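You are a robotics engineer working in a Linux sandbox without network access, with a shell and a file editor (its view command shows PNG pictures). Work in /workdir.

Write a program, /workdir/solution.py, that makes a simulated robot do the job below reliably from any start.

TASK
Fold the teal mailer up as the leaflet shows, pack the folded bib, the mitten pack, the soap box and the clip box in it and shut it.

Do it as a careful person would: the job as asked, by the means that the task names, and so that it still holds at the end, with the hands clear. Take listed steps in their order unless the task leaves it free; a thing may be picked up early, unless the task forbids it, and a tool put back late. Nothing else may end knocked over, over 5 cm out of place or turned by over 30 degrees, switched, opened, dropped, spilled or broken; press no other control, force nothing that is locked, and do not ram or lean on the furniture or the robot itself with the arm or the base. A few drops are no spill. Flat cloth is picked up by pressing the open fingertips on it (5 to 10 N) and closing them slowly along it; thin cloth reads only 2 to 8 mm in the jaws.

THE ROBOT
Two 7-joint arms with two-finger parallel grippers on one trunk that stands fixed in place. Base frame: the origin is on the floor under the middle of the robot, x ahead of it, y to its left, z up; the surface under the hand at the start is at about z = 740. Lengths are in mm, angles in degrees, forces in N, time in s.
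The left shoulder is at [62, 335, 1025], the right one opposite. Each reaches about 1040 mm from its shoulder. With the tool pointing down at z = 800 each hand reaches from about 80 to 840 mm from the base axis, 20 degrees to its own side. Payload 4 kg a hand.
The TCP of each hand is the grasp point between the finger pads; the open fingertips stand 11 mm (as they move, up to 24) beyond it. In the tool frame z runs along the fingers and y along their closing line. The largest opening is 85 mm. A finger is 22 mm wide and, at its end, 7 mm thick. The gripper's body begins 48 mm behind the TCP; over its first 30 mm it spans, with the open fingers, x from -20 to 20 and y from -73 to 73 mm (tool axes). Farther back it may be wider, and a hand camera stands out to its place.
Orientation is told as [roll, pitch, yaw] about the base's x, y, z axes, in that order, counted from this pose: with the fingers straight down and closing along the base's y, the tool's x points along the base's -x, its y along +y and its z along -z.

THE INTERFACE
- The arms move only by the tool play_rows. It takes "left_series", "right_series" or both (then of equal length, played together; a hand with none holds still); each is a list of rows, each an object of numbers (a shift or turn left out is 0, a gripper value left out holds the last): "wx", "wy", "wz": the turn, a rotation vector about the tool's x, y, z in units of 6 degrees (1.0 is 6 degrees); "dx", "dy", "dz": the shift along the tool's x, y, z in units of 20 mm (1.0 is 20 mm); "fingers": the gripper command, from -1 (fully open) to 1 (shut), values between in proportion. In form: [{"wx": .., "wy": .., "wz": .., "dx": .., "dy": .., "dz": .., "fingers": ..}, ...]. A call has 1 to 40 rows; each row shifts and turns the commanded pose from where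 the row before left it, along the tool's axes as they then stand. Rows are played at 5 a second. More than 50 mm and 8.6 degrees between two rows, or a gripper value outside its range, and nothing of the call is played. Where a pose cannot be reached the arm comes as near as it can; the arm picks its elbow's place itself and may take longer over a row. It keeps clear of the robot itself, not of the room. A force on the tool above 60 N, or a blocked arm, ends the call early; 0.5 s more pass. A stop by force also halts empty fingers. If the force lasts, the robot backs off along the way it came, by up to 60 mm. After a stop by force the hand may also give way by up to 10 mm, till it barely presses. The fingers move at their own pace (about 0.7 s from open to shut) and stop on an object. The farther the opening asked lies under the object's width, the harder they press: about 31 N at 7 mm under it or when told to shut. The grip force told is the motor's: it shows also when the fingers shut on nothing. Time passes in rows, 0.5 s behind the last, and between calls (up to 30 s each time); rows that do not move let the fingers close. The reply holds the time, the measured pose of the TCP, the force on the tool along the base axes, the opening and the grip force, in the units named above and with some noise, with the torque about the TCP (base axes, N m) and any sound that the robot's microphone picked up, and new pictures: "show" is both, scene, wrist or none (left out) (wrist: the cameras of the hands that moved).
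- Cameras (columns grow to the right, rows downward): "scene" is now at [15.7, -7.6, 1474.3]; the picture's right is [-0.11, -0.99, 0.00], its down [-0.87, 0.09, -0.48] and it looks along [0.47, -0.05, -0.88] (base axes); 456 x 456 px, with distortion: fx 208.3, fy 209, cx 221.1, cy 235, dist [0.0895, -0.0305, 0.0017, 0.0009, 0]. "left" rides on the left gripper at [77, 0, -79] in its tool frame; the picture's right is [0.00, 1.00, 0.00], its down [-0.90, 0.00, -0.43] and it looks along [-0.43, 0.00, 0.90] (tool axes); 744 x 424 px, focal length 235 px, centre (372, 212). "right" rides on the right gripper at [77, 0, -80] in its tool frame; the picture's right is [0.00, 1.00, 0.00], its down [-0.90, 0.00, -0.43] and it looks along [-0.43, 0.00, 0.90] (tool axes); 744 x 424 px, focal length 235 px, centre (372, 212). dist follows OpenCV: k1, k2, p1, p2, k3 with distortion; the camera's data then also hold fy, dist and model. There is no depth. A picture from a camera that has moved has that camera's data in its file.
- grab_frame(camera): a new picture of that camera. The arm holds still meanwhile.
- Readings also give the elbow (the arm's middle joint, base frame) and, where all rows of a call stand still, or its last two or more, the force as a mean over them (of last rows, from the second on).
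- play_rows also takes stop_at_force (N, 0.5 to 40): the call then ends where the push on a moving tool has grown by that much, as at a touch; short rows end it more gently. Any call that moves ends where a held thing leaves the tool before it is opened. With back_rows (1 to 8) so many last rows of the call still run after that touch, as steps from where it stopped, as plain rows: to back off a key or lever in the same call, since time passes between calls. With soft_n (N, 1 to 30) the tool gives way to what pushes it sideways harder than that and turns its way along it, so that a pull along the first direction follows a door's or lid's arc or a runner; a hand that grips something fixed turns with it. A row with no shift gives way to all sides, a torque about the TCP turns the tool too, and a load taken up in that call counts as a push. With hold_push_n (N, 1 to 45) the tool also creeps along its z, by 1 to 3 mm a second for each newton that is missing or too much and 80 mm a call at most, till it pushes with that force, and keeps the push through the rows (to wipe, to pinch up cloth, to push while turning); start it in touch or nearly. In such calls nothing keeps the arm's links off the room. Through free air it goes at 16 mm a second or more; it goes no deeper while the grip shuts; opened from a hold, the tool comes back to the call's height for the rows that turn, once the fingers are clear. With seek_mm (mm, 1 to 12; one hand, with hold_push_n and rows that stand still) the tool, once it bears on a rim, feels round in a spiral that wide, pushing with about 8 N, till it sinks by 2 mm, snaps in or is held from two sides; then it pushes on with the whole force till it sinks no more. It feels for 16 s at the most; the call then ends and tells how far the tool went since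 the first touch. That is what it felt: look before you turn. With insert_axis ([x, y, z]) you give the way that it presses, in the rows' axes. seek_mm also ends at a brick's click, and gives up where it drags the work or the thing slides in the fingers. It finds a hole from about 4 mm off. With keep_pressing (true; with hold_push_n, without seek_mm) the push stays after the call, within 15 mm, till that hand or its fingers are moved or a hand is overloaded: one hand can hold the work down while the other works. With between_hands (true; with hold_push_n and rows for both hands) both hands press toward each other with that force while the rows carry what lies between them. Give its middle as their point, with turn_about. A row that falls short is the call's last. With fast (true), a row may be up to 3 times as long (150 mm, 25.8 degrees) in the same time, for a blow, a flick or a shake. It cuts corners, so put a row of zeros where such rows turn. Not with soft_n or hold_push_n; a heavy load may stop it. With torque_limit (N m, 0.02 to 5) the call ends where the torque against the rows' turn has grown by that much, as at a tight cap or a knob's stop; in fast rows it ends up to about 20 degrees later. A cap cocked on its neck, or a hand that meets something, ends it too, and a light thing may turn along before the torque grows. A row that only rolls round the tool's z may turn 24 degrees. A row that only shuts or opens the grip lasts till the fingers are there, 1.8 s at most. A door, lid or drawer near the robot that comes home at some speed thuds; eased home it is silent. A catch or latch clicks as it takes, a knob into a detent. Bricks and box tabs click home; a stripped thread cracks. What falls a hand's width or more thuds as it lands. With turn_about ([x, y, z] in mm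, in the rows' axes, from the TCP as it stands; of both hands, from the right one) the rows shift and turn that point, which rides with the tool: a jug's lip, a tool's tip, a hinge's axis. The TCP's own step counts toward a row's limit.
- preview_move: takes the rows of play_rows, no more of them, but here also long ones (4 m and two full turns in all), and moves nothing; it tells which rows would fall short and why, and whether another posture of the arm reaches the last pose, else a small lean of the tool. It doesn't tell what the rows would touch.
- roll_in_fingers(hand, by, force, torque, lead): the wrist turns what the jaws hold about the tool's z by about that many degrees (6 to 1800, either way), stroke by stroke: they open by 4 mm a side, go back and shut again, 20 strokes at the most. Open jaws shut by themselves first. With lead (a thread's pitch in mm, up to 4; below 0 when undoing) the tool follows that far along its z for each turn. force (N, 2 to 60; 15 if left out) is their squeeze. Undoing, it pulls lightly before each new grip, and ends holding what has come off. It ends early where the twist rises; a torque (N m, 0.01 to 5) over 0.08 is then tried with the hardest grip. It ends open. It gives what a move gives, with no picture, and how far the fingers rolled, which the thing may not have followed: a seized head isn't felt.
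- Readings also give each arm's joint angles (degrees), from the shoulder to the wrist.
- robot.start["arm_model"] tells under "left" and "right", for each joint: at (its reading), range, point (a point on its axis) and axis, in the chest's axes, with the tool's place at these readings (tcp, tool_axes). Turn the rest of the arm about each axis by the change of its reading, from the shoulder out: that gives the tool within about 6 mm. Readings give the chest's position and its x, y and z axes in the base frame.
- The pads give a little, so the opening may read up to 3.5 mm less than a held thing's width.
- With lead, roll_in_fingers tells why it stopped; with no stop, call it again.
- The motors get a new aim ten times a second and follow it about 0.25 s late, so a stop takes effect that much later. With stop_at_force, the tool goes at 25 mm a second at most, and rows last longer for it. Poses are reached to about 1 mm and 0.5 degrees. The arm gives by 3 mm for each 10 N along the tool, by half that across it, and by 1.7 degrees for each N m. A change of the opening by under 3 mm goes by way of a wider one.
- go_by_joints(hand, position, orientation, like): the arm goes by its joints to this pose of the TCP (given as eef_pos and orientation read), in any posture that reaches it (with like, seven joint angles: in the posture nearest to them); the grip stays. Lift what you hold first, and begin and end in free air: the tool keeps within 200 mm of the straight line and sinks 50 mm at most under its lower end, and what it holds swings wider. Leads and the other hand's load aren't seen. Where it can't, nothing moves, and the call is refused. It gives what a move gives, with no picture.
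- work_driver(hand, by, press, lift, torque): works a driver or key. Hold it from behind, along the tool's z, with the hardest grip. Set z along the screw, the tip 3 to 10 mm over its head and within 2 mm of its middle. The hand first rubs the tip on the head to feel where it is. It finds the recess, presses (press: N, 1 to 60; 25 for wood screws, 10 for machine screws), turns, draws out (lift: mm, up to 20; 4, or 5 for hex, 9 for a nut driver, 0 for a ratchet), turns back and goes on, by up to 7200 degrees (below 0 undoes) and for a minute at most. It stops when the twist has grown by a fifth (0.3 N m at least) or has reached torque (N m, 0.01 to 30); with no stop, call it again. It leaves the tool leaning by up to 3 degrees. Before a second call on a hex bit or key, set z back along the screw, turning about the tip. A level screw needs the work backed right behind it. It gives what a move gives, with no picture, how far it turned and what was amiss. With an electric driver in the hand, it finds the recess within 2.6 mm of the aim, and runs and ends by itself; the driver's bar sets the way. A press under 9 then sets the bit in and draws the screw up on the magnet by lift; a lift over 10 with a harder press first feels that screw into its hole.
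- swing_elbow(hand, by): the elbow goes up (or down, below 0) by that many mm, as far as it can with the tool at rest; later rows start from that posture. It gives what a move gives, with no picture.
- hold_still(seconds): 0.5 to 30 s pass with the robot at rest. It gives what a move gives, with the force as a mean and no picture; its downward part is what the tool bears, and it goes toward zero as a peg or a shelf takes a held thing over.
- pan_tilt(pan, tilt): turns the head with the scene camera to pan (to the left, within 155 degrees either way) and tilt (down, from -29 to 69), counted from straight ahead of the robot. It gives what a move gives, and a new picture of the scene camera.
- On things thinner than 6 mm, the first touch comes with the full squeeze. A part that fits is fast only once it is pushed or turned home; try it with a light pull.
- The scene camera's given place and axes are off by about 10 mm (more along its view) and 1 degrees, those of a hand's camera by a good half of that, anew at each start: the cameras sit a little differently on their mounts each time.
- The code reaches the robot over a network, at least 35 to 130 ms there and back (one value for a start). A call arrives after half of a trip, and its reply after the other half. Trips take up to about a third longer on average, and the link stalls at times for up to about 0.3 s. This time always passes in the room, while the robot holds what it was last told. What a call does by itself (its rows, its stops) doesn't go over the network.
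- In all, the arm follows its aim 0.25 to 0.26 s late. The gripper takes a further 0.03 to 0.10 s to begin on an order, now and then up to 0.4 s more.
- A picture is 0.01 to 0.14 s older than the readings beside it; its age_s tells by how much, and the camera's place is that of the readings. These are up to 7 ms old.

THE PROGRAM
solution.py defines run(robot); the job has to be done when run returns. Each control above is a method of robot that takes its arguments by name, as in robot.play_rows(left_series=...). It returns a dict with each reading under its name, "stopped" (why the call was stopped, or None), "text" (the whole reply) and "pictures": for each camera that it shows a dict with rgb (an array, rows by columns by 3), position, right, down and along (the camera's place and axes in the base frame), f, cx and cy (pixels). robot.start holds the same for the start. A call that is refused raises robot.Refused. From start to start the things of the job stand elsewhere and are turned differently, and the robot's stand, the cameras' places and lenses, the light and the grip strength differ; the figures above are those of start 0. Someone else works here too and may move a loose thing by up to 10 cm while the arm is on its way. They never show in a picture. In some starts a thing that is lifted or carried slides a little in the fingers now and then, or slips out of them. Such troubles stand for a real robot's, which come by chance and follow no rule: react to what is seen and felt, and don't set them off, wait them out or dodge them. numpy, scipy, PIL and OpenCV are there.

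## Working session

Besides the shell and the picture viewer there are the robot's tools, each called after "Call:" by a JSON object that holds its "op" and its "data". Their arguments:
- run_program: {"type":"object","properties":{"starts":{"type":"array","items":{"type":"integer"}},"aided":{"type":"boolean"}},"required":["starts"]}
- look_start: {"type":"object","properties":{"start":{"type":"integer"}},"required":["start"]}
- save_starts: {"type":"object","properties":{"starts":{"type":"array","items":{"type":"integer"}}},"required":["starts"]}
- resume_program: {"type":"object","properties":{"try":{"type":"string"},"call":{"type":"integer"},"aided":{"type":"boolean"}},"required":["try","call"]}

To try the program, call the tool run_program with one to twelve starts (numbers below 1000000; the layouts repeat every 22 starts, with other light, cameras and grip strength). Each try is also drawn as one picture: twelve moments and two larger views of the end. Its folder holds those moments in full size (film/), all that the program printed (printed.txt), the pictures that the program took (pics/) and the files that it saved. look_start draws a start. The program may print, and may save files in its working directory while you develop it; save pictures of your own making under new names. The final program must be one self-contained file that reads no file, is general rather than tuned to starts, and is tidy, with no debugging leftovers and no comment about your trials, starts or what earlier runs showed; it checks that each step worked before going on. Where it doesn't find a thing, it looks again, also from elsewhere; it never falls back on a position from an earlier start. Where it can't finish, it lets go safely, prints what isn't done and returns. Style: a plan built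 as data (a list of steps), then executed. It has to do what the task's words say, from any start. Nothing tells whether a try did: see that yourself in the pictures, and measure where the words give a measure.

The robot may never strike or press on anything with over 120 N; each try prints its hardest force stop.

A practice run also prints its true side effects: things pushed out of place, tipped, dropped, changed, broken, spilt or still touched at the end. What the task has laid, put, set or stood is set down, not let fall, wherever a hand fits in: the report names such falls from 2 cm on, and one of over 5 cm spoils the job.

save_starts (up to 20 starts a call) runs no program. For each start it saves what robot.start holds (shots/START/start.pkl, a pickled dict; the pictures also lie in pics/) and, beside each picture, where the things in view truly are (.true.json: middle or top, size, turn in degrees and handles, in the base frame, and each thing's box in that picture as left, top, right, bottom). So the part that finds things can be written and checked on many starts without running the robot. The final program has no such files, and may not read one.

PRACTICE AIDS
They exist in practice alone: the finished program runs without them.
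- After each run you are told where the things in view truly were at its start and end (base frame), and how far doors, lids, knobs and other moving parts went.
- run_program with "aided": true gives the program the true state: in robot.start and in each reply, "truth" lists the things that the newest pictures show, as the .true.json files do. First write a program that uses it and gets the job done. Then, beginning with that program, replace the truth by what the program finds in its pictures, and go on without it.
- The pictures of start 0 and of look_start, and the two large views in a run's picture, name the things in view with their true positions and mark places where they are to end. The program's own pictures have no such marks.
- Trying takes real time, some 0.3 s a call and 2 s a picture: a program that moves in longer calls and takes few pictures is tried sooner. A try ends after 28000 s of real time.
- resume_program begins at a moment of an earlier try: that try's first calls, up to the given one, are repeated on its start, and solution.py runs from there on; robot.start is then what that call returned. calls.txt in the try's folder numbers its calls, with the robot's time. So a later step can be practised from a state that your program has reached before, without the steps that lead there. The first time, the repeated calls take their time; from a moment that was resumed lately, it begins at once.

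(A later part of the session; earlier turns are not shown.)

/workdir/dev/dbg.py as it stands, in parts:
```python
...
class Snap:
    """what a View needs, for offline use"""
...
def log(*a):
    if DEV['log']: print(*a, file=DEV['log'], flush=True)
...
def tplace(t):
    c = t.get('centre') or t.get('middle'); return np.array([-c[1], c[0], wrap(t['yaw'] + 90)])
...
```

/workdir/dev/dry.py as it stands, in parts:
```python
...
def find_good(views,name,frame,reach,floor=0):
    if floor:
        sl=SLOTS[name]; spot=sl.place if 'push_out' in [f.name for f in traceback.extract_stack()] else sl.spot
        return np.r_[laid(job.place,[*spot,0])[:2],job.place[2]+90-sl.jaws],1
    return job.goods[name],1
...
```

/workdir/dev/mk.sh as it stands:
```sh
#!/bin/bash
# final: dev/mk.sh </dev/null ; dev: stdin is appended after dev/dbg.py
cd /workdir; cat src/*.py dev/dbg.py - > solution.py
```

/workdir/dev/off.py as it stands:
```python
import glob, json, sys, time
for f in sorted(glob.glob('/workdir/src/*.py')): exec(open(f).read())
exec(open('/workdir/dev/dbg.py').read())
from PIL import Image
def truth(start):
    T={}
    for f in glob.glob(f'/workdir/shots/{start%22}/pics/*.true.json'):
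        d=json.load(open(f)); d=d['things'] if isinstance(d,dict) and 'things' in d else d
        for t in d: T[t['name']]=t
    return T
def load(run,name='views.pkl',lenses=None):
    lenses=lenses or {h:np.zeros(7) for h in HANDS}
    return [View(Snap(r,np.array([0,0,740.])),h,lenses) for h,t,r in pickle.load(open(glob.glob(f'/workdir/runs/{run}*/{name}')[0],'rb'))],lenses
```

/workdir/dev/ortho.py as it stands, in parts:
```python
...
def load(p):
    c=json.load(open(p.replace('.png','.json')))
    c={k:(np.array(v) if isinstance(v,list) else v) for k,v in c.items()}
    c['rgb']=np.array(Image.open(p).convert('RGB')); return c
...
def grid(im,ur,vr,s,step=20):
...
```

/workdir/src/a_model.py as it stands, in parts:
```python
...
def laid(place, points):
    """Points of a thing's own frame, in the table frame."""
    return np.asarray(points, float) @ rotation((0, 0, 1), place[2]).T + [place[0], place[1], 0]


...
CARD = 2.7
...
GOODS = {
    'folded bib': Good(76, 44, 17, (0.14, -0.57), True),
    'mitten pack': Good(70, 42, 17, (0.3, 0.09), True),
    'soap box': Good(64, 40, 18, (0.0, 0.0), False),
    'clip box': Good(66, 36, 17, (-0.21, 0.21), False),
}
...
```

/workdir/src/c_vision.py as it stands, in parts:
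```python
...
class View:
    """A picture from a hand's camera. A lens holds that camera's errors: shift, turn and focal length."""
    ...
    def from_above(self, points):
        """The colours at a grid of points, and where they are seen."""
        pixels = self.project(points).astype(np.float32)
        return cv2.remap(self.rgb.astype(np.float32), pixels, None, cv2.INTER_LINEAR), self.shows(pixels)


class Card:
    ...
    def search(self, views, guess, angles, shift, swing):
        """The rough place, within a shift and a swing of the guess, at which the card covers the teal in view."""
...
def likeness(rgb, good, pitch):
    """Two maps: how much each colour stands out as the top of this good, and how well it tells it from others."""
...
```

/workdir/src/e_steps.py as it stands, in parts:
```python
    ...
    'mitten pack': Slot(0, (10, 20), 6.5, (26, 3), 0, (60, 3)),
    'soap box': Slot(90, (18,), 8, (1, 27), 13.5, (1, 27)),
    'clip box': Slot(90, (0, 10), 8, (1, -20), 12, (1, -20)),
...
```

```bash
cd /workdir; cat > dev/soap_bench.py <<'P'
exec(open('/workdir/dev/replay.py').read())
import os
def cases():
    out=[]
    for d in sorted(glob.glob('/workdir/runs/08[01]_*')+glob.glob('/workdir/runs/071_*')):
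        t=open(d+'/log.txt').read(); lay=int(d.split('start')[1])%22; T=truth(lay)
        true=tplace(T['soap box']) if 'soap box' in T else np.array([693,205,118.])
        blks=t.split('STEP ')[1:]
        if len(blks)>1: J=pickle.load(open(d+'/s01.pkl','rb'))['job']; edge=J['edge']; lenses=J['lenses']; last=int(re.search(r'call (\d+)',blks[1]).group(1))+2
        else: edge=np.array([264,402,-45.]); last=20; lenses=pickle.load(open(d+'/v020.pkl','rb'))['lenses']
        for n in range(last+1):
            if os.path.exists(f'{d}/v{n:03d}.pkl'): out.append((d,n,'survey',true,np.r_[laid(edge,[0,290,0])[:2],edge[2]],(560,268),0,lenses))
        for b in blks[1:]:
            L=b.split('\n')
            for i,l in enumerate(L):
                m=re.match(r'\s+(\d+) GOOD soap box \[(.*?)\]',l)
                if m:
                    n=int(m.group(1)); p=np.array(m.group(2).split(),float); x=pickle.load(open(f'{d}/v{n:03d}.pkl','rb'))
                    if f' {n} FIT' in L[i-1]: out.append((d,n,'box',p,x['place'],(95,60),CARD,x['lenses']))
                    elif not os.path.exists(f'{d}/v{n-1:03d}.pkl'): out.append((d,n,'pre',p,x['goods']['soap box'],(125,125),0,x['lenses']))
    return out
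def getview(c):
    x=pickle.load(open(f'{c[0]}/v{c[1]:03d}.pkl','rb')); return View(Snap(x['reading'],x['origin']),x['hand'],c[7])
P
python - <<'P'
exec(open('/workdir/dev/soap_bench.py').read())
C=cases(); print(len(C)); g=GOODS['soap box']
pre=[c for c in C if c[2]=='pre']; S=[find_good([getview(c)],'soap box',c[3],(20,20))[1] for c in pre]
sel=[(pre[i],pre[i][3]) for i in np.argsort(S)[[0,1,2,3,4,-1]]]+[(c,c[3]) for c in C if c[2]=='box'][:2]+[(c,np.array([444.6,901.8,-40.1])) for c in C if '113' in c[0] and c[1] in(4,7)]
ims=[]
for c,p in sel:
    v=getview(c); rgb,seen=v.from_above(laid(p,grid(np.arange(-65,65.),np.arange(-50,50.),18+c[6]))); a,b=likeness(rgb,g,1)
    ims.append(np.vstack([np.clip(rgb*190*(0.6+0.4*seen[...,None]),0,255)]+[np.repeat(np.clip(x*255,0,255)[...,None],3,-1) for x in (a/2+.5,b)]))
Image.fromarray(np.hstack(ims).astype(np.uint8)).save('pics/soap.png'); print(np.sort(S).round(2).tolist())
P
```

```text
203
[0.21, 0.24, 0.25, 0.27, 0.27, 0.27, 0.27, 0.28, 0.28, 0.28, 0.29, 0.29, 0.3, 0.3, 0.33, 0.33, 0.33, 0.33, 0.35, 0.35, 0.35, 0.36, 0.36, 0.37, 0.37, 0.38, 0.38, 0.4, 0.41, 0.43, 0.45, 0.52]
```

View /workdir/pics/soap.png

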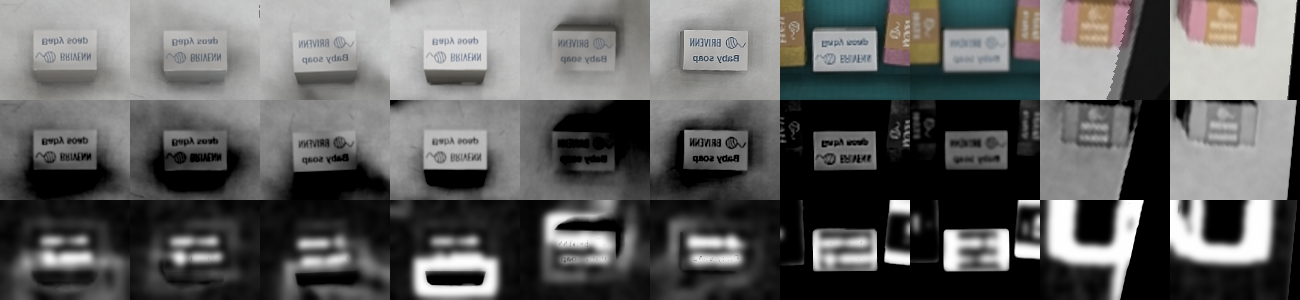

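```bash
cd /workdir; ls; ls src dev keep; wc -l src/*.py; cat dev/soap_bench.py; cat dev/go.sh
```

```text
dev
keep
pics
runs
shots
solution.py
src
start0
dev:
bare3.pkl
dbg.py
dry.py
e63.py
e63b.py
exp.sh
exp2.py
geo.py
go.sh
goods_bench.py
goods_eval.py
goods_rep.py
ikt.py
kin.py
l.sh
lens_bench.py
lib.py
mk.sh
model.py
off.py
ortho.py
paths.py
pics.py
reach3.py
replay.py
seq.py
soap_bench.py
sub.py
t1.py
t2.py
t3.py
vis0.py
x.npy

keep:
v1.py
v2.py
v3.py
v4.py
v5.py

src:
a_model.py
b_hands.py
c_vision.py
d_paths.py
e_steps.py
f_plan.py
  129 src/a_model.py
  297 src/b_hands.py
  329 src/c_vision.py
  155 src/d_paths.py
  766 src/e_steps.py
   49 src/f_plan.py
 1725 total
exec(open('/workdir/dev/replay.py').read())
import os
def cases():
    out=[]
    for d in sorted(glob.glob('/workdir/runs/08[01]_*')+glob.glob('/workdir/runs/071_*')):
        t=open(d+'/log.txt').read(); lay=int(d.split('start')[1])%22; T=truth(lay)
        true=tplace(T['soap box']) if 'soap box' in T else np.array([693,205,118.])
        blks=t.split('STEP ')[1:]
        if len(blks)>1: J=pickle.load(open(d+'/s01.pkl','rb'))['job']; edge=J['edge']; lenses=J['lenses']; last=int(re.search(r'call (\d+)',blks[1]).group(1))+2
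        else: edge=np.array([264,402,-45.]); last=20; lenses=pickle.load(open(d+'/v020.pkl','rb'))['lenses']
        for n in range(last+1):
            if os.path.exists(f'{d}/v{n:03d}.pkl'): out.append((d,n,'survey',true,np.r_[laid(edge,[0,290,0])[:2],edge[2]],(560,268),0,lenses))
        for b in blks[1:]:
            L=b.split('\n')
            for i,l in enumerate(L):
                m=re.match(r'\s+(\d+) GOOD soap box \[(.*?)\]',l)
                if m:
                    n=int(m.group(1)); p=np.array(m.group(2).split(),float); x=pickle.load(open(f'{d}/v{n:03d}.pkl','rb'))
                    if f' {n} FIT' in L[i-1]: out.append((d,n,'box',p,x['place'],(95,60),CARD,x['lenses']))
                    elif not os.path.exists(f'{d}/v{n-1:03d}.pkl'): out.append((d,n,'pre',p,x['goods']['soap box'],(125,125),0,x['lenses']))
    return out
def getview(c):
    x=pickle.load(open(f'{c[0]}/v{c[1]:03d}.pkl','rb')); return View(Snap(x['reading'],x['origin']),x['hand'],c[7])
#!/bin/bash
# dev/go.sh [LAST] | dev/go.sh RUN STEP [LAST]  (prints the call to resume from)
cd /workdir
if [ $# -le 1 ]; then echo "def run(robot): dev_run(robot, ${1:-None})" | dev/mk.sh
else d=$(ls -d runs/$1* | head -1); f=$(printf "%s/s%02d.pkl" $d $2)
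python - <<P | dev/mk.sh
import base64,zlib
print("def run(robot):\n    import base64,zlib\n    open('in.pkl','wb').write(zlib.decompress(base64.b64decode(%r)))\n    dev_run(robot, ${3:-None}, 'in.pkl')" % base64.b64encode(zlib.compress(open("$f",'rb').read())))
P
echo $d; grep "^STEP $2 " $d/log.txt; fi
python -c "
import runpy; runpy.run_path('solution.py')"
```

```bash
cd /workdir; cat src/c_vision.py
```

```text
# ---------------------------------------------------------------- seeing

def gripper_parts(width):
    """Corner points of convex pieces that cover a hand, from its fingertips' middle along the tool's axes."""
    gap, reach = width / 2, finger_reach(width)
    ring = [(cos(a), sin(a)) for a in range(0, 360, 45)]
    parts = [[(r * c, r * s, -reach - back) for back, r in ((48, 46), (150, 54), (340, 58)) for c, s in ring],
             [(x, y, -reach - back) for x in (-58, 102) for y in (-26, 26) for back in (68, 150)]]
    for side in (1, -1):
        for half, profile in ((12, [(gap, 0), (gap + 8, 0), (gap + 9, -38), (gap, -38)]),
                              (15, [(gap + 7, -8), (gap + 33, -48), (gap + 33, -58), (gap, -52)]),
                              (21, [(gap, -40), (gap + 33, -48), (73, -95), (37, -reach - 88), (5, -reach - 78)])):
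            parts.append([(x, side * y, z) for x in (-half, half) for y, z in profile])
    return [np.array(part, float) for part in parts]


class View:
    """A picture from a hand's camera. A lens holds that camera's errors: shift, turn and focal length."""

    def __init__(self, body, hand, lenses):
        picture = body.call('grab_frame', camera=hand)['pictures'][hand]
        self.hand, self.lenses = hand, lenses
        self.position = (np.array(picture['position']) - body.origin) @ TABLE_AXES
        axes = np.column_stack([picture[key] for key in ('right', 'down', 'along')])
        self.axes = Rotation.from_matrix(TABLE_AXES.T @ axes).as_matrix()
        self.focal, self.centre = picture['f'], np.array([picture['cx'], picture['cy']]) - 0.5
        rgb = np.asarray(picture['rgb'], np.float32)
        self.hidden = self._hands_in_view(body, rgb.shape[:2])
        self.rgb = rgb / self._table_colour(rgb)
        red, green, blue = np.moveaxis(gaussian_filter(self.rgb, (0.6, 0.6, 0)), -1, 0)
        self.teal = (green + blue) / 2 - red
        self.is_teal = (self.teal > 0.17 * (green + blue) + 0.015) & (abs(green - blue) < 0.3 * green)

    def _table_colour(self, rgb):
        pixels = rgb[::4, ::4][~self.hidden[::4, ::4]]
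        pale = pixels[np.ptp(pixels, axis=1) < 0.3 * pixels.max(1)]
        return np.median(pale[pale.sum(1) >= np.percentile(pale.sum(1), 60)], axis=0)

    def _hands_in_view(self, body, shape):
        mask = np.zeros(shape, np.uint8)
        for hand in HANDS:
            tip, turn = body.pose(hand)
            for part in gripper_parts(body.width(hand))[2 if hand == self.hand else 0:]:
                points = tip + part @ turn.T
                if ((points - self.position) @ self.axes[:, 2]).max() > 20:
                    pixels = np.clip(self.project(points), -3e4, 3e4).astype(np.int32)
                    cv2.fillConvexPoly(mask, cv2.convexHull(pixels), 1)
        return cv2.dilate(mask, np.ones((15, 15), np.uint8)) > 0

    def camera(self, lens=None):
        lens = self.lenses[self.hand] if lens is None else lens
        return (self.position + self.axes @ lens[:3],
                self.axes @ Rotation.from_rotvec(lens[3:6], degrees=True).as_matrix(),
                self.focal * (1 + lens[6] / 100))

    def project(self, points, lens=None):
        position, axes, focal = self.camera(lens)
        local = (points - position) @ axes
        return self.centre + focal * local[..., :2] / np.maximum(local[..., 2:], 4)

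    def rays(self, pixels):
        position, axes, focal = self.camera()
        return position, np.c_[(pixels - self.centre) / focal, np.ones(len(pixels))] @ axes.T

    def sample(self, image, pixels, outside=0.0, order=1):
        return map_coordinates(image, [pixels[..., 1], pixels[..., 0]], output=np.float32, order=order, cval=outside)

    def shows(self, pixels):
        return self.sample(self.hidden, pixels, outside=1, order=0) == 0

    def from_above(self, points):
        """The colours at a grid of points, and where they are seen."""
        pixels = self.project(points).astype(np.float32)
        return cv2.remap(self.rgb.astype(np.float32), pixels, None, cv2.INTER_LINEAR), self.shows(pixels)


class Card:
    """The mailer as the cameras see it: slabs with teal faces and folds, and brown cut edges."""

    def __init__(self):
        self.planes, self.brown, rims = {}, {}, []
        for index, (name, panel) in enumerate(PANELS.items()):
            creases = [p for p in PANELS.values() if p.parent == name] + [panel] * bool(panel.parent)
            planes, brown = [(0, 0, 1, CARD), (0, 0, -1, 0)], [False, False]
            for start, end in zip(panel.outline, np.roll(panel.outline, -1, axis=0)):
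                length = np.linalg.norm(end - start)
                along = (end - start) / length
                planes.append((along[1], -along[0], 0, along[1] * start[0] - along[0] * start[1]))
                brown.append(not any(abs((np.array([start, end]) - p.hinge[:2]) @ p.axis[1::-1]).max() < 0.1
                                     for p in creases))
                count = int(np.ceil(length / 4))
                rims += [(index, *(start + along * length * (k + 0.5) / count), z, *along, 0)
                         for k in range(count) for z in (0, CARD)]
            self.planes[name], self.brown[name] = np.array(planes, float), np.array(brown)
        rims = np.array(rims)
        self.panel, self.points, self.tangents = rims[:, 0].astype(int), rims[:, 1:4], rims[:, 4:]

    def rim(self, place, angles, chosen, ahead=0):
        """Chosen points on the panels' rims, in the table frame."""
        turns, shifts = map(np.array, zip(*folded(angles).values()))
        panel, flat = self.panel[chosen], self.points[chosen] + ahead * self.tangents[chosen]
        return laid(place, np.einsum('nij,nj->ni', turns[panel], flat) + shifts[panel])

    def hit(self, place, angles, start, rays):
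        """How deep each ray first meets the card, and whether it is teal there."""
        start, rays = seen_from(place, start), rays @ rotation((0, 0, 1), place[2])
        depth, teal = np.full(len(rays), np.inf), np.zeros(len(rays), bool)
        for name, (turn, shift) in folded(angles).items():
            normals = self.planes[name][:, :3] @ turn.T
            rate = rays @ normals.T + 1e-12
            cross = (self.planes[name][:, 3] - normals @ (start - shift)) / rate
            entries = np.where(rate < 0, cross, -np.inf)
            entry = entries.max(1)
            nearer = (entry < np.where(rate > 0, cross, np.inf).min(1)) & (entry > 0) & (entry < depth)
            depth[nearer], teal[nearer] = entry[nearer], ~self.brown[name][entries[nearer].argmax(1)]
        return depth, teal

    def borders(self, view, place, angles, names=PANELS):
        """The rim points at which the view should show teal ending: their indices, pixels and outward normals."""
        chosen = np.flatnonzero(np.isin(self.panel, [list(PANELS).index(name) for name in names]))
        points = self.rim(place, angles, chosen)
        pixels = view.project(points)
        along = view.project(self.rim(place, angles, chosen, ahead=1)) - pixels
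        scale = np.linalg.norm(along, axis=1)
        position, axes, focal = view.camera()
        depth = (points - position) @ axes[:, 2]
        keep = view.shows(pixels) & (depth > 30) & (scale * depth / focal > 0.3)
        chosen, pixels, depth = chosen[keep], pixels[keep], depth[keep]
        normals = along[keep, ::-1] * [1, -1] / scale[keep, None]
        (near_a, teal_a), (near_b, teal_b) = (self.hit(place, angles, *view.rays(pixels + side * normals))
                                              for side in (-0.5, 0.5))
        keep = (teal_a != teal_b) & (abs(np.minimum(near_a, near_b) - depth) < 6)
        return chosen[keep], pixels[keep], (normals * np.where(teal_a, 1, -1)[:, None])[keep]

    @staticmethod
    def _drop(view, pixels, normals, offsets):
        """How much the teal falls off outward, at these offsets along the normals."""
        line = pixels[:, None] + normals[:, None] * offsets[None, :, None]
        inner, outer = line - normals[:, None], line + normals[:, None]
        return (view.sample(view.teal, inner) - view.sample(view.teal, outer)) * view.shows(inner) * view.shows(outer)

    def _match(self, view, place, angles, reach):
        chosen, pixels, normals = self.borders(view, place, angles)
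        offsets = np.arange(-reach - 1, reach + 1.01, 0.25)
        drop = self._drop(view, pixels, normals, offsets)
        best = (drop * (1 - 0.5 * (offsets / (reach + 1)) ** 2)).argmax(1)
        peak = drop[np.arange(len(best)), best]
        weights = np.clip(drop - 0.6 * peak[:, None], 1e-9, None) * (abs(offsets - offsets[best, None]) < 2)
        offset = weights @ offsets / weights.sum(1)
        good = (peak > 0.035) & (abs(offset) < reach)
        return chosen[good], (pixels + normals * offset[:, None])[good], normals[good]

    def support(self, views, place, angles, names=PANELS):
        """For each border point that the views should show, from 0 to 1 how clearly they do."""
        drops = [self._drop(view, *self.borders(view, place, angles, names)[1:], np.array([-0.7, 0, 0.7])).max(1)
                 for view in views]
        return np.clip(np.concatenate(drops) / 0.07, 0, 1)

    def scan(self, views, place, angles, name, low, high):
        """The angle of one crease, between two bounds, that suits the views best; near its guess if none does."""
        names = [name]
        for child, panel in PANELS.items():
            if panel.parent in names:
                names.append(child)
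        trials = sweep(low, high, 1.5 if len(names) == 1 else 0.7)
        scores = [(self.support(views, place, {**angles, name: a}, names) - 0.3).sum() for a in trials]
        return float(trials[np.argmax(gaussian_filter(scores, 0.7) - 0.1 * abs(trials - angles[name]))])

    def fit(self, views, place, angles, free=(), lenses=None, reaches=(6, 3, 2)):
        """Refines the place and the free crease angles; with lenses, the cameras' errors as well."""
        hands = sorted({view.hand for view in views}) if lenses else []
        start = np.r_[place, [angles.get(name, 0) for name in free], np.zeros(7 * len(hands))]
        spread = np.r_[100, 100, 33, [10] * len(free), [4, 4, 5, 0.6, 0.6, 0.6, 0.5] * len(hands)]

        def unpack(x):
            return (x[:3], {**angles, **dict(zip(free, x[3:]))},
                    dict(zip(hands, x[3 + len(free):].reshape(-1, 7))))

        def misses(x, scale):
            """Pixel misses, with the large ones played down, and the pull toward the starting values."""
            place, angles, lens = unpack(x)
            pixels = np.concatenate([
                ((view.project(self.rim(place, angles, chosen), lens.get(view.hand)) - found) * normals).sum(1)
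                for view, (chosen, found, normals) in zip(views, matches)])
            return np.r_[np.sign(pixels) * scale * np.sqrt(np.log1p((pixels / scale) ** 2)), (x - start) / spread]

        x = np.concatenate([start[:3 + len(free)]] + [lenses[hand] for hand in hands])
        for reach in reaches:
            matches = [self._match(view, *unpack(x)[:2], reach) for view in views]
            x = least_squares(misses, x, args=(reach / 4,), x_scale=spread, max_nfev=12).x
            if lenses:
                lenses.update(unpack(x)[2])
        return unpack(x)[:2]

    def search(self, views, guess, angles, shift, swing):
        """The rough place, within a shift and a swing of the guess, at which the card covers the teal in view."""
        floor = grid(np.arange(-290, 291, 20.0), np.arange(-190, 391, 20.0), 0).reshape(-1, 3)
        probes = []
        for view in views:
            start = view.camera()[0]
            rays = laid(guess, floor) - start
            depth, _ = self.hit(guess, angles, start, rays)
            covered = np.isfinite(depth)
            near = cv2.dilate(covered.reshape(30, 30).astype(np.uint8), np.ones((5, 5), np.uint8)).ravel() > 0
            points = seen_from(guess, start + rays * np.where(covered, depth, 1)[:, None])
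            vote = gaussian_filter(np.where(view.hidden, 0, 2.0 * view.is_teal - 1), 2)
            probes.append((view, vote, points[near], np.where(covered, 1.0, -1.0)[near]))
        best = np.array(guess, float)
        for step, turn in ((16, 8), (4, 2)):
            shifts = grid(sweep(-shift, shift, step), sweep(-shift, shift, step), 0).reshape(-1, 3)
            trials = []
            for angle in best[2] + sweep(-swing, swing, turn):
                scores = sum(view.sample(vote, view.project(laid((*best[:2], angle), points) + shifts[:, None]))
                             @ signs for view, vote, points, signs in probes)
                trials.append((scores.max(), *(best[:2] + shifts[scores.argmax(), :2]), angle))
            best, shift, swing = np.array(max(trials)[1:]), step, turn
        return np.r_[best[:2], wrap(best[2])]


def teal_middle(views):
    """The middle of the largest patch of teal on the table, or None."""
    points = grid(np.arange(-700, 700, 5.0), np.arange(150, 1000, 5.0), CARD)
    votes = 0
    for view in views:
        pixels = view.project(points)
        votes = votes + (2 * view.sample(view.is_teal, pixels, order=0) - 1) * view.shows(pixels)
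    count, labels, stats, _ = cv2.connectedComponentsWithStats((votes > 0).astype(np.uint8))
    if count < 2 or stats[1:, cv2.CC_STAT_AREA].max() * 25 < 30000:
        return None
    return points[labels == 1 + stats[1:, cv2.CC_STAT_AREA].argmax()].mean(0)


def table_edge(views, place):
    """The table's near edge by the mailer, as a place on it whose v points into the table, or None."""
    best = (0, None)
    for angle in np.arange(-50, 50.1, 1.0):
        depths = np.arange(-330, 0, 2.0)
        points = laid((*place[:2], angle), grid(np.arange(-330, 331, 10.0), depths, 0))
        rises, counts = 0, 0
        for view in views:
            rgb, seen = view.from_above(points)
            seen &= view.sample(view.is_teal, view.project(points), order=0) == 0
            light = np.log(rgb.mean(-1) + 0.03)
            usable = seen[4:] & seen[:-4] & (rgb[4:].min(-1) > 0.6)
            rises = rises + (np.clip(light[4:] - light[:-4], -0.1, 0.35) * usable).sum(1)
            counts = counts + seen[4:].sum(1)
        scores = gaussian_filter(rises / (counts + 20), 1.5)
        if scores.max() > best[0]:
            best = (scores.max(), np.r_[laid((*place[:2], angle), [0, depths[2 + scores.argmax()], 0])[:2], angle])
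    return best[1] if best[0] > 0.06 else None


def likeness(rgb, good, pitch):
    """Two maps: how much each colour stands out as the top of this good, and how well it tells it from others."""
    logs = np.log(gaussian_filter(rgb, (0.7, 0.7, 0)) + 0.02)
    tint = logs[..., ::2] - logs[..., 1:2]

    def near(colour):
        return np.exp(-((tint - colour) ** 2).sum(-1) / (2 * (0.06 + 0.15 * np.linalg.norm(colour)) ** 2))

    light = logs.max(-1)
    if not any(good.colour):
        blue = gaussian_filter(tint[..., 1] - tint[..., 0], 2 / pitch)
        printed = np.clip((blue - minimum_filter(blue, int(24 / pitch))) / 0.06, 0, 1) * (abs(blue) < 0.25)
        return 3 * np.maximum(light, -0.7), gaussian_filter(printed, 3 / pitch) * np.clip(2 + 2.5 * light, 0, 1)
    own = near(good.colour)
    body = np.maximum(own, near(BAND_COLOUR)) if good.banded else own
    return body * np.clip(1.3 + light, 0, 1.3), own


def good_score(maps, good, trials):
    """How well the top of a good fits maps from likeness() at trial places, given in the maps' own mm."""
    stands_out, own, seen, pitch, eye = maps
    half = np.array([good.length, good.width]) / 2
    turns = np.stack([[cos(trials[:, 2]), sin(trials[:, 2])], [-sin(trials[:, 2]), cos(trials[:, 2])]])

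    def at(image, points, below=0):
        spots = np.einsum('pi,ijn->npj', points, turns) + trials[:, None, :2]
        cells = (spots + (eye[:2] - spots) * below / (eye[2] + below)) / pitch
        return map_coordinates(image, [cells[..., 1], cells[..., 0]], output=np.float32, order=1, mode='nearest')

    spread, gap, steps, visible = np.linspace(-0.85, 0.85, 9), 1 + 1.2 * pitch, [], 1
    for normal in np.array([(1, 0), (-1, 0), (0, 1), (0, -1)]):
        side = (normal + spread[:, None] * normal[::-1]) * half
        inside = at(stands_out, side - gap * normal)
        steps.append(np.max([np.tanh(inside - at(stands_out, side + gap * normal, below)).mean(1) * weight
                             for below, weight in ((0, 1), (good.height, 0.8))], axis=0))
        visible = visible * at(seen, side + gap * normal).min(1)
    us, vs = ((0.7, 0.85), (0.2, 0.7)) if good.banded else ((0.2, 0.55), (0.2, 0.45))
    inside = np.array([(a * u, b * v) for u, v, a, b in product(us, vs, (-1, 1), (-1, 1))]) * half
    return (np.mean(steps, axis=0) + np.min(steps, axis=0)) / 2 * at(own, inside).mean(1) * visible


def find_good(views, name, frame, reach, floor=0.0):
    """The best place of a good within reach (u, v) of the middle of a frame, and a score of how well it fits."""
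    good, best = GOODS[name], (None, 0)
    pitch = 1.0 if max(reach) < 150 else 2.0
    corner = -50.0 - np.array(reach)
    us, vs = (np.arange(0, 2 * side + 100, pitch) for side in reach)
    for view in views:
        rgb, seen = view.from_above(laid(frame, grid(corner[0] + us, corner[1] + vs, floor + good.height)))
        eye = seen_from(frame, view.camera()[0]) - [*corner, floor + good.height]
        maps = (*likeness(rgb, good, pitch), seen.astype(np.float32), pitch, eye)
        mark = gaussian_filter(maps[1] * seen, (26 if good.banded else 14) / pitch)
        peaks = np.argwhere((mark == cv2.dilate(mark, np.ones((15, 15)))) & seen & (mark > 0.2 * mark.max()))
        for row, column in sorted(peaks, key=lambda cell: -mark[tuple(cell)])[:4 if any(good.colour) else 16]:
            offsets = sweep(-18, 18, 3)
            trials = np.stack(np.meshgrid(us[column] + offsets, vs[row] + offsets, np.arange(0, 180, 7.5)),
                              -1).reshape(-1, 3)
            start = trials[good_score(maps, good, trials).argmax()]
            tuned = minimize(lambda x: -good_score(maps, good, x[None])[0], start, method='Nelder-Mead',
                             options=dict(initial_simplex=start + 2 * np.eye(4, 3), xatol=0.1, maxfev=80))
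            spot = tuned.x[:2] + corner
            if -tuned.fun > best[1] and (abs(spot) <= reach).all():
                best = (np.r_[laid(frame, [*spot, 0])[:2], tuned.x[2] + frame[2]], -tuned.fun)
    return best


def bare_table(views, points):
    """Which points of a grid on the table top any view shows as bare table."""
    bare = False
    for view in views:
        rgb, seen = view.from_above(points)
        light = gaussian_filter(np.log(rgb.mean(-1) + 0.03), 0.7)
        bare = bare | (seen & (rgb.min(-1) > 0.65) & (np.ptp(rgb, axis=-1) < 0.12)
                       & (np.hypot(*np.gradient(light)) < 0.04))
    return bare
```

```bash
cd /workdir; sed -n 1,400p src/e_steps.py
```

```text
# ---------------------------------------------------------------- the steps

WORK_V = 510
SURVEY = [(230, 400, 400, 270), (230, 600, 380, 270)]
SURVEY_AGAIN = [(520, 200, 380, 240), (420, 480, 380, 240), (130, 640, 330, 200)]
LOOKOUTS = [(170, -40, 380, 270), (190, -90, 350, 215, 10)]
CALIBRATION = [(30, 40, 250, 180, 20), (130, 190, 300, 90, 10), (120, -60, 230, 270)]
OVERHEAD = (0, -70, 300, 270)
FROM_BEHIND = [(130, 170, 270, 90, 10), (170, 130, 260, 120)]
PARKED = To(np.array([310, 0, 290]), upright(180))
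PIN_TILTS = (15, 10, 0, -10, -20)
CREASING_POSES = [('left', on_back_wall(PIN_TILTS[-1])), ('right', under_front_edge(0))]
STANDING_POSES = [('left', ON_SIDE_FLAP), ('right', OFF_FRONT_WALL)]
FOLDING_POSES = list(product(HANDS, (push_wing(-25, {}), push_back_ear(-40, {'back': 90}), beside_good(9, 3))))
SHUTTING_POSES = [('right', leading_lid(0)), ('right', pinching_lid(72, 118)), ('left', ON_SIDE_WALL)]
FINGER_ROOM = [np.array([(-u, near), (u, near), (u, far), (-u, far)])
               for u, near, far in ((275, -70, 10), (205, 0, 140))]
SIDE_PANELS = ('outer', 'top', 'inner', 'front ear', 'back ear')
SPRUNG_SIDE = (52, 40, 70)
LANE = 270
CELL = 4.0
TABLE_GRID = grid(np.arange(-840, 840, CELL), np.arange(100, 1000, CELL), 0)
GLIMPSED, SEEN = 0.005, 0.21

# How a good goes in: the jaws close across it (0) or along it (90), with the hand at one of some leans and the
# fingertips so high on it. It is set down at a spot, so far over the floor as the fingers need to clear the goods
# beside it, and pushed on to its place, where the gripper would not fit.
Slot = namedtuple('Slot', 'jaws leans grip_z spot gap place')
SLOTS = {
    'folded bib': Slot(0, (10, 20), 6.5, (-26, 3), 0, (-59, 3)),
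    'mitten pack': Slot(0, (10, 20), 6.5, (26, 3), 0, (60, 3)),
    'soap box': Slot(90, (18,), 8, (1, 27), 13.5, (1, 27)),
    'clip box': Slot(90, (0, 10), 8, (1, -20), 12, (1, -20)),
}
Grasp = namedtuple('Grasp', 'hand jaws lean span to')


def outline_of(name):
    return np.array([(-1, -1), (1, -1), (1, 1), (-1, 1)]) * GOODS[name][:2] / 2


def corners(name, place):
    return laid(place, np.c_[outline_of(name), np.zeros(4)])


def agree(place, known):
    return np.hypot(*(place - known)[:2]) < 14 and abs(wrap(place[2] - known[2], 180)) < 10


def covered(shapes):
    """The cells of the table under some convex outlines, each at its place."""
    cells = np.zeros(TABLE_GRID.shape[:2], np.uint8)
    for place, outline in shapes:
        points = laid(place, np.c_[outline, np.zeros(len(outline))]) - TABLE_GRID[0, 0]
        cv2.fillConvexPoly(cells, np.round(points[:, :2] / CELL).astype(np.int32), 1)
    return cells > 0


def distance_to(cells):
    return cv2.distanceTransform((~cells).astype(np.uint8), cv2.DIST_L2, 5) * CELL


def hand_cloud(width):
    shares = np.linspace(0, 1, 9)[:, None, None, None]
    return np.concatenate([(part[:, None] * shares + part * (1 - shares)).reshape(-1, 3)
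                           for part in gripper_parts(width)])


class Job:
    """What is known of the scene, and the steps that work on it."""

    def __init__(self, robot):
        self.body, self.card = Body(robot), Card()
        self.lenses = {hand: np.zeros(7) for hand in HANDS}
        self.place, self.angles, self.locked = np.zeros(3), {}, set()
        self.edge = self.station = self.stand = self.home = self.bare = self.room = None
        self.goods, self.grips, self.carrier = {}, {}, None

    # ------------------------------------------------------------ looking

    def tool(self, hand, place=None):
        return Tool(self.body, hand, self.place if place is None else place, mirrored=hand == 'left')

    @property
    def headroom(self):
        return max(150, on_card('tuck', {'back': self.angles.get('back', 0)}, [0, 298, 0])[2] + 50)

    @property
    def bench(self):
        """The frame that the hands keep their ways in: the mailer's, or the station's while the blank lies flat."""
        return self.place if self.angles else self.station

    def view(self, hand, spot=None):
        if spot:
            self.tool(hand, (*self.place[:2], self.bench[2])).fly(camera_at(*spot), self.headroom)
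        return View(self.body, hand, self.lenses)

    def park(self, hand):
        tool = self.tool(hand, self.bench)
        if np.linalg.norm(self.body.pose(hand)[0] - tool.above(PARKED, self.headroom)[0]) > 80:
            tool.fly(PARKED, self.headroom)

    def survey_views(self, spots):
        for spot in spots:
            for hand in HANDS:
                self.tool(hand, (0, 0, 0)).fly(camera_at(*spot), max(230, self.headroom))
            yield from (self.view(hand) for hand in HANDS)

    def fitted(self, views, place, expected):
        """Takes over the mailer's place and angles from the views, if they bear them out."""
        angles = {**self.angles, **expected}
        free = [name for name in PANELS if name in angles and name not in self.locked]
        for name in free:
            if name in expected:
                low = min(self.angles.get(name, 0), angles[name] - 20) - 10
                angles[name] = self.card.scan(views, place, angles, name, low, angles[name] + 30)
            elif name in ('back', 'lid'):
                angles[name] = self.card.scan(views, place, angles, name, angles[name] - 20, angles[name] + 20)
        place, angles = self.card.fit(views, place, angles, free)
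        support = self.card.support(views, place, angles)
        if len(support) < 60 or support.mean() < 0.6:
            return False
        self.place, self.angles = place, angles
        return True

    def inspect(self, hand, expected=None, spots=LOOKOUTS):
        """Looks at the mailer for its place and angles; `expected` has guesses for creases that were just bent."""
        views, expected = [], expected or {}
        for spot in spots:
            views.append(self.view(hand, spot))
            if self.fitted(views, self.place, expected):
                return
            guess = self.card.search(views, self.place, {**self.angles, **expected}, 112, 32)
            if self.fitted(views, guess, expected):
                return
        raise Trouble('the mailer is not to be made out')

    def find_blank(self, views):
        middle = teal_middle(views)
        if middle is None:
            return False
        guesses = [self.card.search(views, np.r_[laid((*middle[:2], angle), [0, -70, 0])[:2], angle], {}, 32, 16)
                   for angle in range(0, 360, 30)]
        place = max(guesses, key=lambda guess: self.card.support(views, guess, {}).mean())
        self.place, _ = self.card.fit(views, place, {}, lenses=self.lenses, reaches=(8, 4, 2))
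        self.edge = table_edge(views, self.place)
        return self.edge is not None and self.card.support(views, self.place, {}).mean() > 0.75

    def view_of(self, place):
        """A view that shows a place on the table clear of the nearer hand's fingers."""
        hand = HANDS[int(place[0] > 0)]
        u, v, _ = -self.body.stretch(hand, To([*place[:2], 0], upright(0)))
        tool = Tool(self.body, hand, (*place[:2], np.degrees(np.arctan2(v, u))))
        tool.fly(camera_at(110, 0, 380, 0), max(230, self.headroom))
        return self.view(hand)

    def find_goods(self, views, names):
        """Notes where these goods lie, with one more view of any that barely shows; tells whether all were found."""
        table = np.r_[laid(self.edge, [0, 290, 0])[:2], self.edge[2]], (560, 268)
        for name in names:
            place, score = find_good(views, name, *table)
            if GLIMPSED < score < SEEN:
                views.append(self.view_of(place))
                place, score = find_good(views[-1:], name, *table)
            if score < SEEN:
                return False
            self.goods[name] = place
        return True

    def survey(self):
        views = []
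        for spots in (SURVEY, SURVEY_AGAIN):
            views += self.survey_views(spots)
            if self.find_blank(views) and self.find_goods(views, GOODS):
                self.bare = self.table_top(views)
                return
        raise Trouble('the mailer, the table edge or one of the goods is not to be found')

    def table_top(self, views):
        """The cells of the mailer's table that hold nothing but the mailer and the goods."""
        ours = covered([(self.place, panel.outline) for panel in PANELS.values()]
                       + [(place, outline_of(name)) for name, place in self.goods.items()])
        top = bare_table(views, TABLE_GRID) | (distance_to(ours) < 24)
        top &= seen_from(self.edge, TABLE_GRID)[..., 1] > 0
        labels = cv2.connectedComponents(cv2.medianBlur(top.astype(np.uint8), 3), connectivity=4)[1]
        return labels == np.median(labels[ours & top])

    def calibrate(self):
        """Finds the hand cameras' errors from views of the flat blank from all sides."""
        self.inspect('right')
        views = []
        for hand in HANDS:
            self.park(other(hand))
            views += [self.view(hand, spot) for spot in LOOKOUTS[:1] + CALIBRATION]
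        self.park('right')
        for _ in range(3):
            self.place, _ = self.card.fit(views, self.place, {}, lenses=self.lenses, reaches=(10, 6, 3, 2, 1.5))
            if self.card.support(views, self.place, {}).mean() > 0.85:
                return
        raise Trouble('the views of the blank do not agree')

    # ------------------------------------------------------------ bringing the blank to the table edge

    def by_edge(self, u, depth):
        """The place at this u that lies square to the table's edge and so far in from it."""
        along = (u - laid(self.edge, [0, depth, 0])[0]) / cos(self.edge[2])
        return np.r_[laid(self.edge, [along, depth, 0])[:2], self.edge[2]]

    def along_edge(self, depth, u):
        """Places at this depth all along the table's edge, the nearest to this u first."""
        return [self.by_edge(step, depth) for step in sorted(range(-400, 401, 20), key=lambda step: abs(step - u))]

    def strain(self, place, poses):
        """By how much the worst of some poses of the hands lies outside the arms' easy range."""
        stretches = [self.tool(hand, place).stretch(to) for hand, to in poses]
        return max(0, max(stretches) - LONGEST_REACH, SHORTEST_REACH - min(stretches))

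    def easiest(self, places, poses):
        return sorted(places, key=lambda place: self.strain(place, poses))

    def facing_if_need_be(self, place, poses):
        """This place, or one that faces the robot from near the table's edge if the poses are easier there."""
        return self.easiest([place, *(spot * [1, 1, 0] for spot in self.along_edge(88, place[0]))], poses)[0]

    def choose_places(self):
        """Places for creasing the walls, for standing them up and for the rest, with the fewest goods in the way.

        At a table that the robot faces they are straight ahead. At a turned one they are where both hands reach."""
        def places_for(station):
            depth = max(60, WORK_V + seen_from(self.edge, [0, 0, 0])[1])
            stands = [self.by_edge(station[0], depth), *self.along_edge(50, station[0])]
            stand = self.easiest(stands, STANDING_POSES)[0]
            return station, stand, self.facing_if_need_be(stand, FOLDING_POSES)

        stations = self.easiest(self.along_edge(83, 0) + self.along_edge(50, self.place[0]), CREASING_POSES)[:5]
        return min(map(places_for, stations), key=lambda places: len(self.in_the_way(self.room_left(*places))))

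    def room_left(self, station, stand, home):
        """For each cell of the table, how far it is from all that the blank and the fingers will sweep."""
        swing = wrap(self.place[2] - station[2])
        stops = [station + [*(self.place - station)[:2], swing], station + [0, 0, swing], station, stand, home]
        return distance_to(covered([(place, panel.outline) for first, last in zip(stops, stops[1:])
                                    for place in np.linspace(first, last, 16) for panel in PANELS.values()]
                                   + list(product((stand, home), FINGER_ROOM))))

    def in_the_way(self, room):
        return [name for name, place in self.goods.items() if (room[covered([(place, outline_of(name))])] < 10).any()]

    def clear_way(self):
        """Picks the places to work at, and sets goods aside that the work there would touch."""
        self.station, self.stand, self.home = self.choose_places()
        self.room = self.room_left(self.station, self.stand, self.home)
        for _ in range(8):
            names = self.in_the_way(self.room)
            if not names:
                return
            self.set_aside(names[0])
        raise Trouble('goods are still in the way')

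    def slide_blank(self):
        """Shifts and turns the blank, stroke by stroke, till its front wall overhangs the table's edge."""
        for _ in range(26):
            swing, shift = wrap(self.station[2] - self.place[2]), (self.station - self.place)[:2]
            off = abs(seen_from(self.station, [*self.place[:2], 0])[:2]) / [12, 5]
            if off.max() > (1 if abs(swing) < 3 else 4):
                self.stroke(0, np.r_[shift * min(1, 140 / np.linalg.norm(shift)), 0])
            elif abs(swing) >= 3:
                self.stroke(-132 * np.sign(swing), np.r_[0, 0, swing / np.ceil(abs(swing) / 24)])
            else:
                return
        raise Trouble('the blank does not come to the table edge')

    def stroke(self, u, change):
        """Drags the blank under the open fingertips, set down at this u. They slip, so they go farther than it."""
        first, last = (laid(place, [u, 0, CARD]) for place in (self.place, self.place + change))
        hand = HANDS[int(first[0] + last[0] > 0)]
        bearing = 270 + self.station[2]
        if u:
            easy = 165 if hand == 'right' else 15
            bearing = easy + wrap(self.place[2] + change[2] / 2 - easy, 180)
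        slip = (last - first) * (0.19 + 1.5 / np.linalg.norm(last - first))
        start = To(first - slip, upright(bearing - 0.75 * change[2]), 85)
        self.park(other(hand))
        tool = Tool(self.body, hand)
        tool.fly(start, self.headroom)
        if not self.come_down(tool, start):
            raise Trouble('the fingertips meet neither the blank nor the table')
        self.body.origin[2] += (tool.tip[2] - CARD) / 2
        tool.press(10)
        tool.press(10, To([*(last + slip)[:2], tool.tip[2]], upright(bearing + 0.75 * change[2]), pace=6), WAIT, WAIT)
        tool.rise(230)
        self.place = self.place + change
        self.inspect(hand, spots=[None, *LOOKOUTS])

    @staticmethod
    def come_down(tool, spot):
        """Comes down on a spot; tells whether the fingertips have met anything there."""
        tool.go(moved(spot, 0, 0, 14))
        return tool.touch(moved(spot, 0, 0, -10).tip, 6)

    def pin(self, hand, spot, force):
        """Leaves a hand pressing down on a spot of the mailer."""
        for _ in range(3):
            tool = self.tool(hand)
            tool.fly(moved(spot, 60, 0, 0), self.headroom)
            tool.go(moved(spot, 0, 0, 50))
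            if self.come_down(tool, spot):
                tool.press(force, keep=True)
                return
            self.inspect(hand)
        raise Trouble('the fingertips do not meet the mailer')

    def unpin(self, hand):
        tool = self.tool(hand)
        tool.go(To(tool.tip + [0, 0, 15], pace=5))
        tool.drift(tool.tip + [60, 0, 75])

    # ------------------------------------------------------------ folding

    def crease_walls(self):
        """With the back wall pinned, tips the base up by the front wall; lays it down again with that wall upright."""
        tilt = min(PIN_TILTS, key=lambda tilt: self.strain(self.station, [('left', on_back_wall(tilt))]))
        top, slack = 85 + tilt, 0.46 * (85 + tilt)
        right = self.seize_front_edge(tilt)
        right.go(*(on_front_wall(angle, angle) for angle in sweep(60, top, 6)))
        right.go(*(on_front_wall(angle, max(angle, ramp(angle, [slack, top], [90, min(top, 90)])))
                   for angle in sweep(top, slack, 6)))
        self.unpin('left')
        self.tool('left').drift([300, 60, 200])
        right.go(*(on_front_wall(angle, 90) for angle in sweep(slack, 6, 6)))
        self.place = self.stand
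        right = self.tool('right')
        right.go(on_front_wall(6, 90)._replace(pace=8), on_front_wall(0, 90)._replace(pace=6),
                 *(on_front_wall(0, angle) for angle in [*sweep(90, 115, 6), *sweep(115, 62, 6)]))
        self.pin('left', ON_SIDE_FLAP, 22)
        right.go(To(width=40), WAIT, WAIT, OFF_FRONT_WALL)
        self.inspect('right', {'back': 0.36 * top, 'front': 57})
        if self.angles['back'] < 0.24 * top or self.angles['front'] < 42:
            raise Trouble('the front and back walls have not taken their creases')

    def seize_front_edge(self, tilt):
        for _ in range(3):
            self.slide_blank()
            pinned = self.place
            self.pin('left', on_back_wall(tilt), 18)
            self.inspect('right')
            right = self.tool('right')
            if np.hypot(*(self.place - pinned)[:2]) < 6:
                start = under_front_edge(0)
                right.fly(moved(start, 0, -15, 60), self.headroom)
                right.go(moved(start, 0, -15, 60)._replace(pace=30), moved(start, 0, -8, 0),
                         *map(under_front_edge, sweep(0, 58, 4)), under_front_edge(59, 22, 25),
                         on_front_wall(60, 60)._replace(width=4))
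                if 2 < right.grip() < 6:
                    return right
                right.go(To(width=50), WAIT, moved(under_front_edge(58), 0, -60, 40))
            self.unpin('left')
            self.inspect('right', {'back': 0})
        raise Trouble('the front wall is not to be seized')

    def bend(self, hand, crease):
        name, bend = crease if crease in PANELS else f'{hand} {crease}', BENDS[crease]
        for extra in (0, 4, 8, 8):
            tool, angles = self.tool(hand), self.angles
            first, over = min(angles.get(name, 0), bend.first), bend.over + extra
            entry = [moved(bend.path(first, angles), *offset) for offset in bend.entry]
            tool.fly(entry[0], self.headroom)
            tool.drift(entry[0].tip)
            tool.go(*entry[1:], *(bend.path(angle, angles) for angle in sweep(first, over, 5)))
            self.body.dwell(bend.seconds * (1 + extra / 4))
            tool.go(*(bend.path(angle, angles)._replace(pace=30) for angle in sweep(over, bend.leave, 6)),
                    moved(bend.path(bend.leave, angles), *bend.exit))
            self.inspect(hand, {name: bend.rest})
            if self.angles[name] >= bend.least:
                return
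        raise Trouble(f'the {name} crease springs back')

    def stand_walls(self):
        """Stands the back wall up, and leaves the right hand holding the front wall."""
        self.bend('right', 'back')
        self.angles.update({'left back ear': -22, 'right back ear': -22})
        self.hold_front('right', 75)
        self.unpin('left')
        self.carry_home('right')

    def hold_front(self, hand, u):
        """Grips the front wall and holds it upright."""
        for _ in range(3):
            tool, angle = self.tool(hand), min(self.angles['front'], 90)
            width = ramp(angle, [45, 85], [62, 34])
            start = moved(astride_front_wall(angle, u, width), 0, -15, 0)._replace(pace=20)
            tool.fly(start, self.headroom)
            tool.go(moved(start, 0, 0, 50)._replace(pace=30), start)
            if angle < 85:
                tool.go(*(astride_front_wall(step, u, 40) for step in sweep(angle, 90, 7)),
                        astride_front_wall(90, u, 20), WAIT)
            held = astride_front_wall(90, u, CARD)
            tool.go(held)
            if 1.5 < tool.grip() < 5:
                self.grips[hand], self.angles['front'] = tool.put(held), 90
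```

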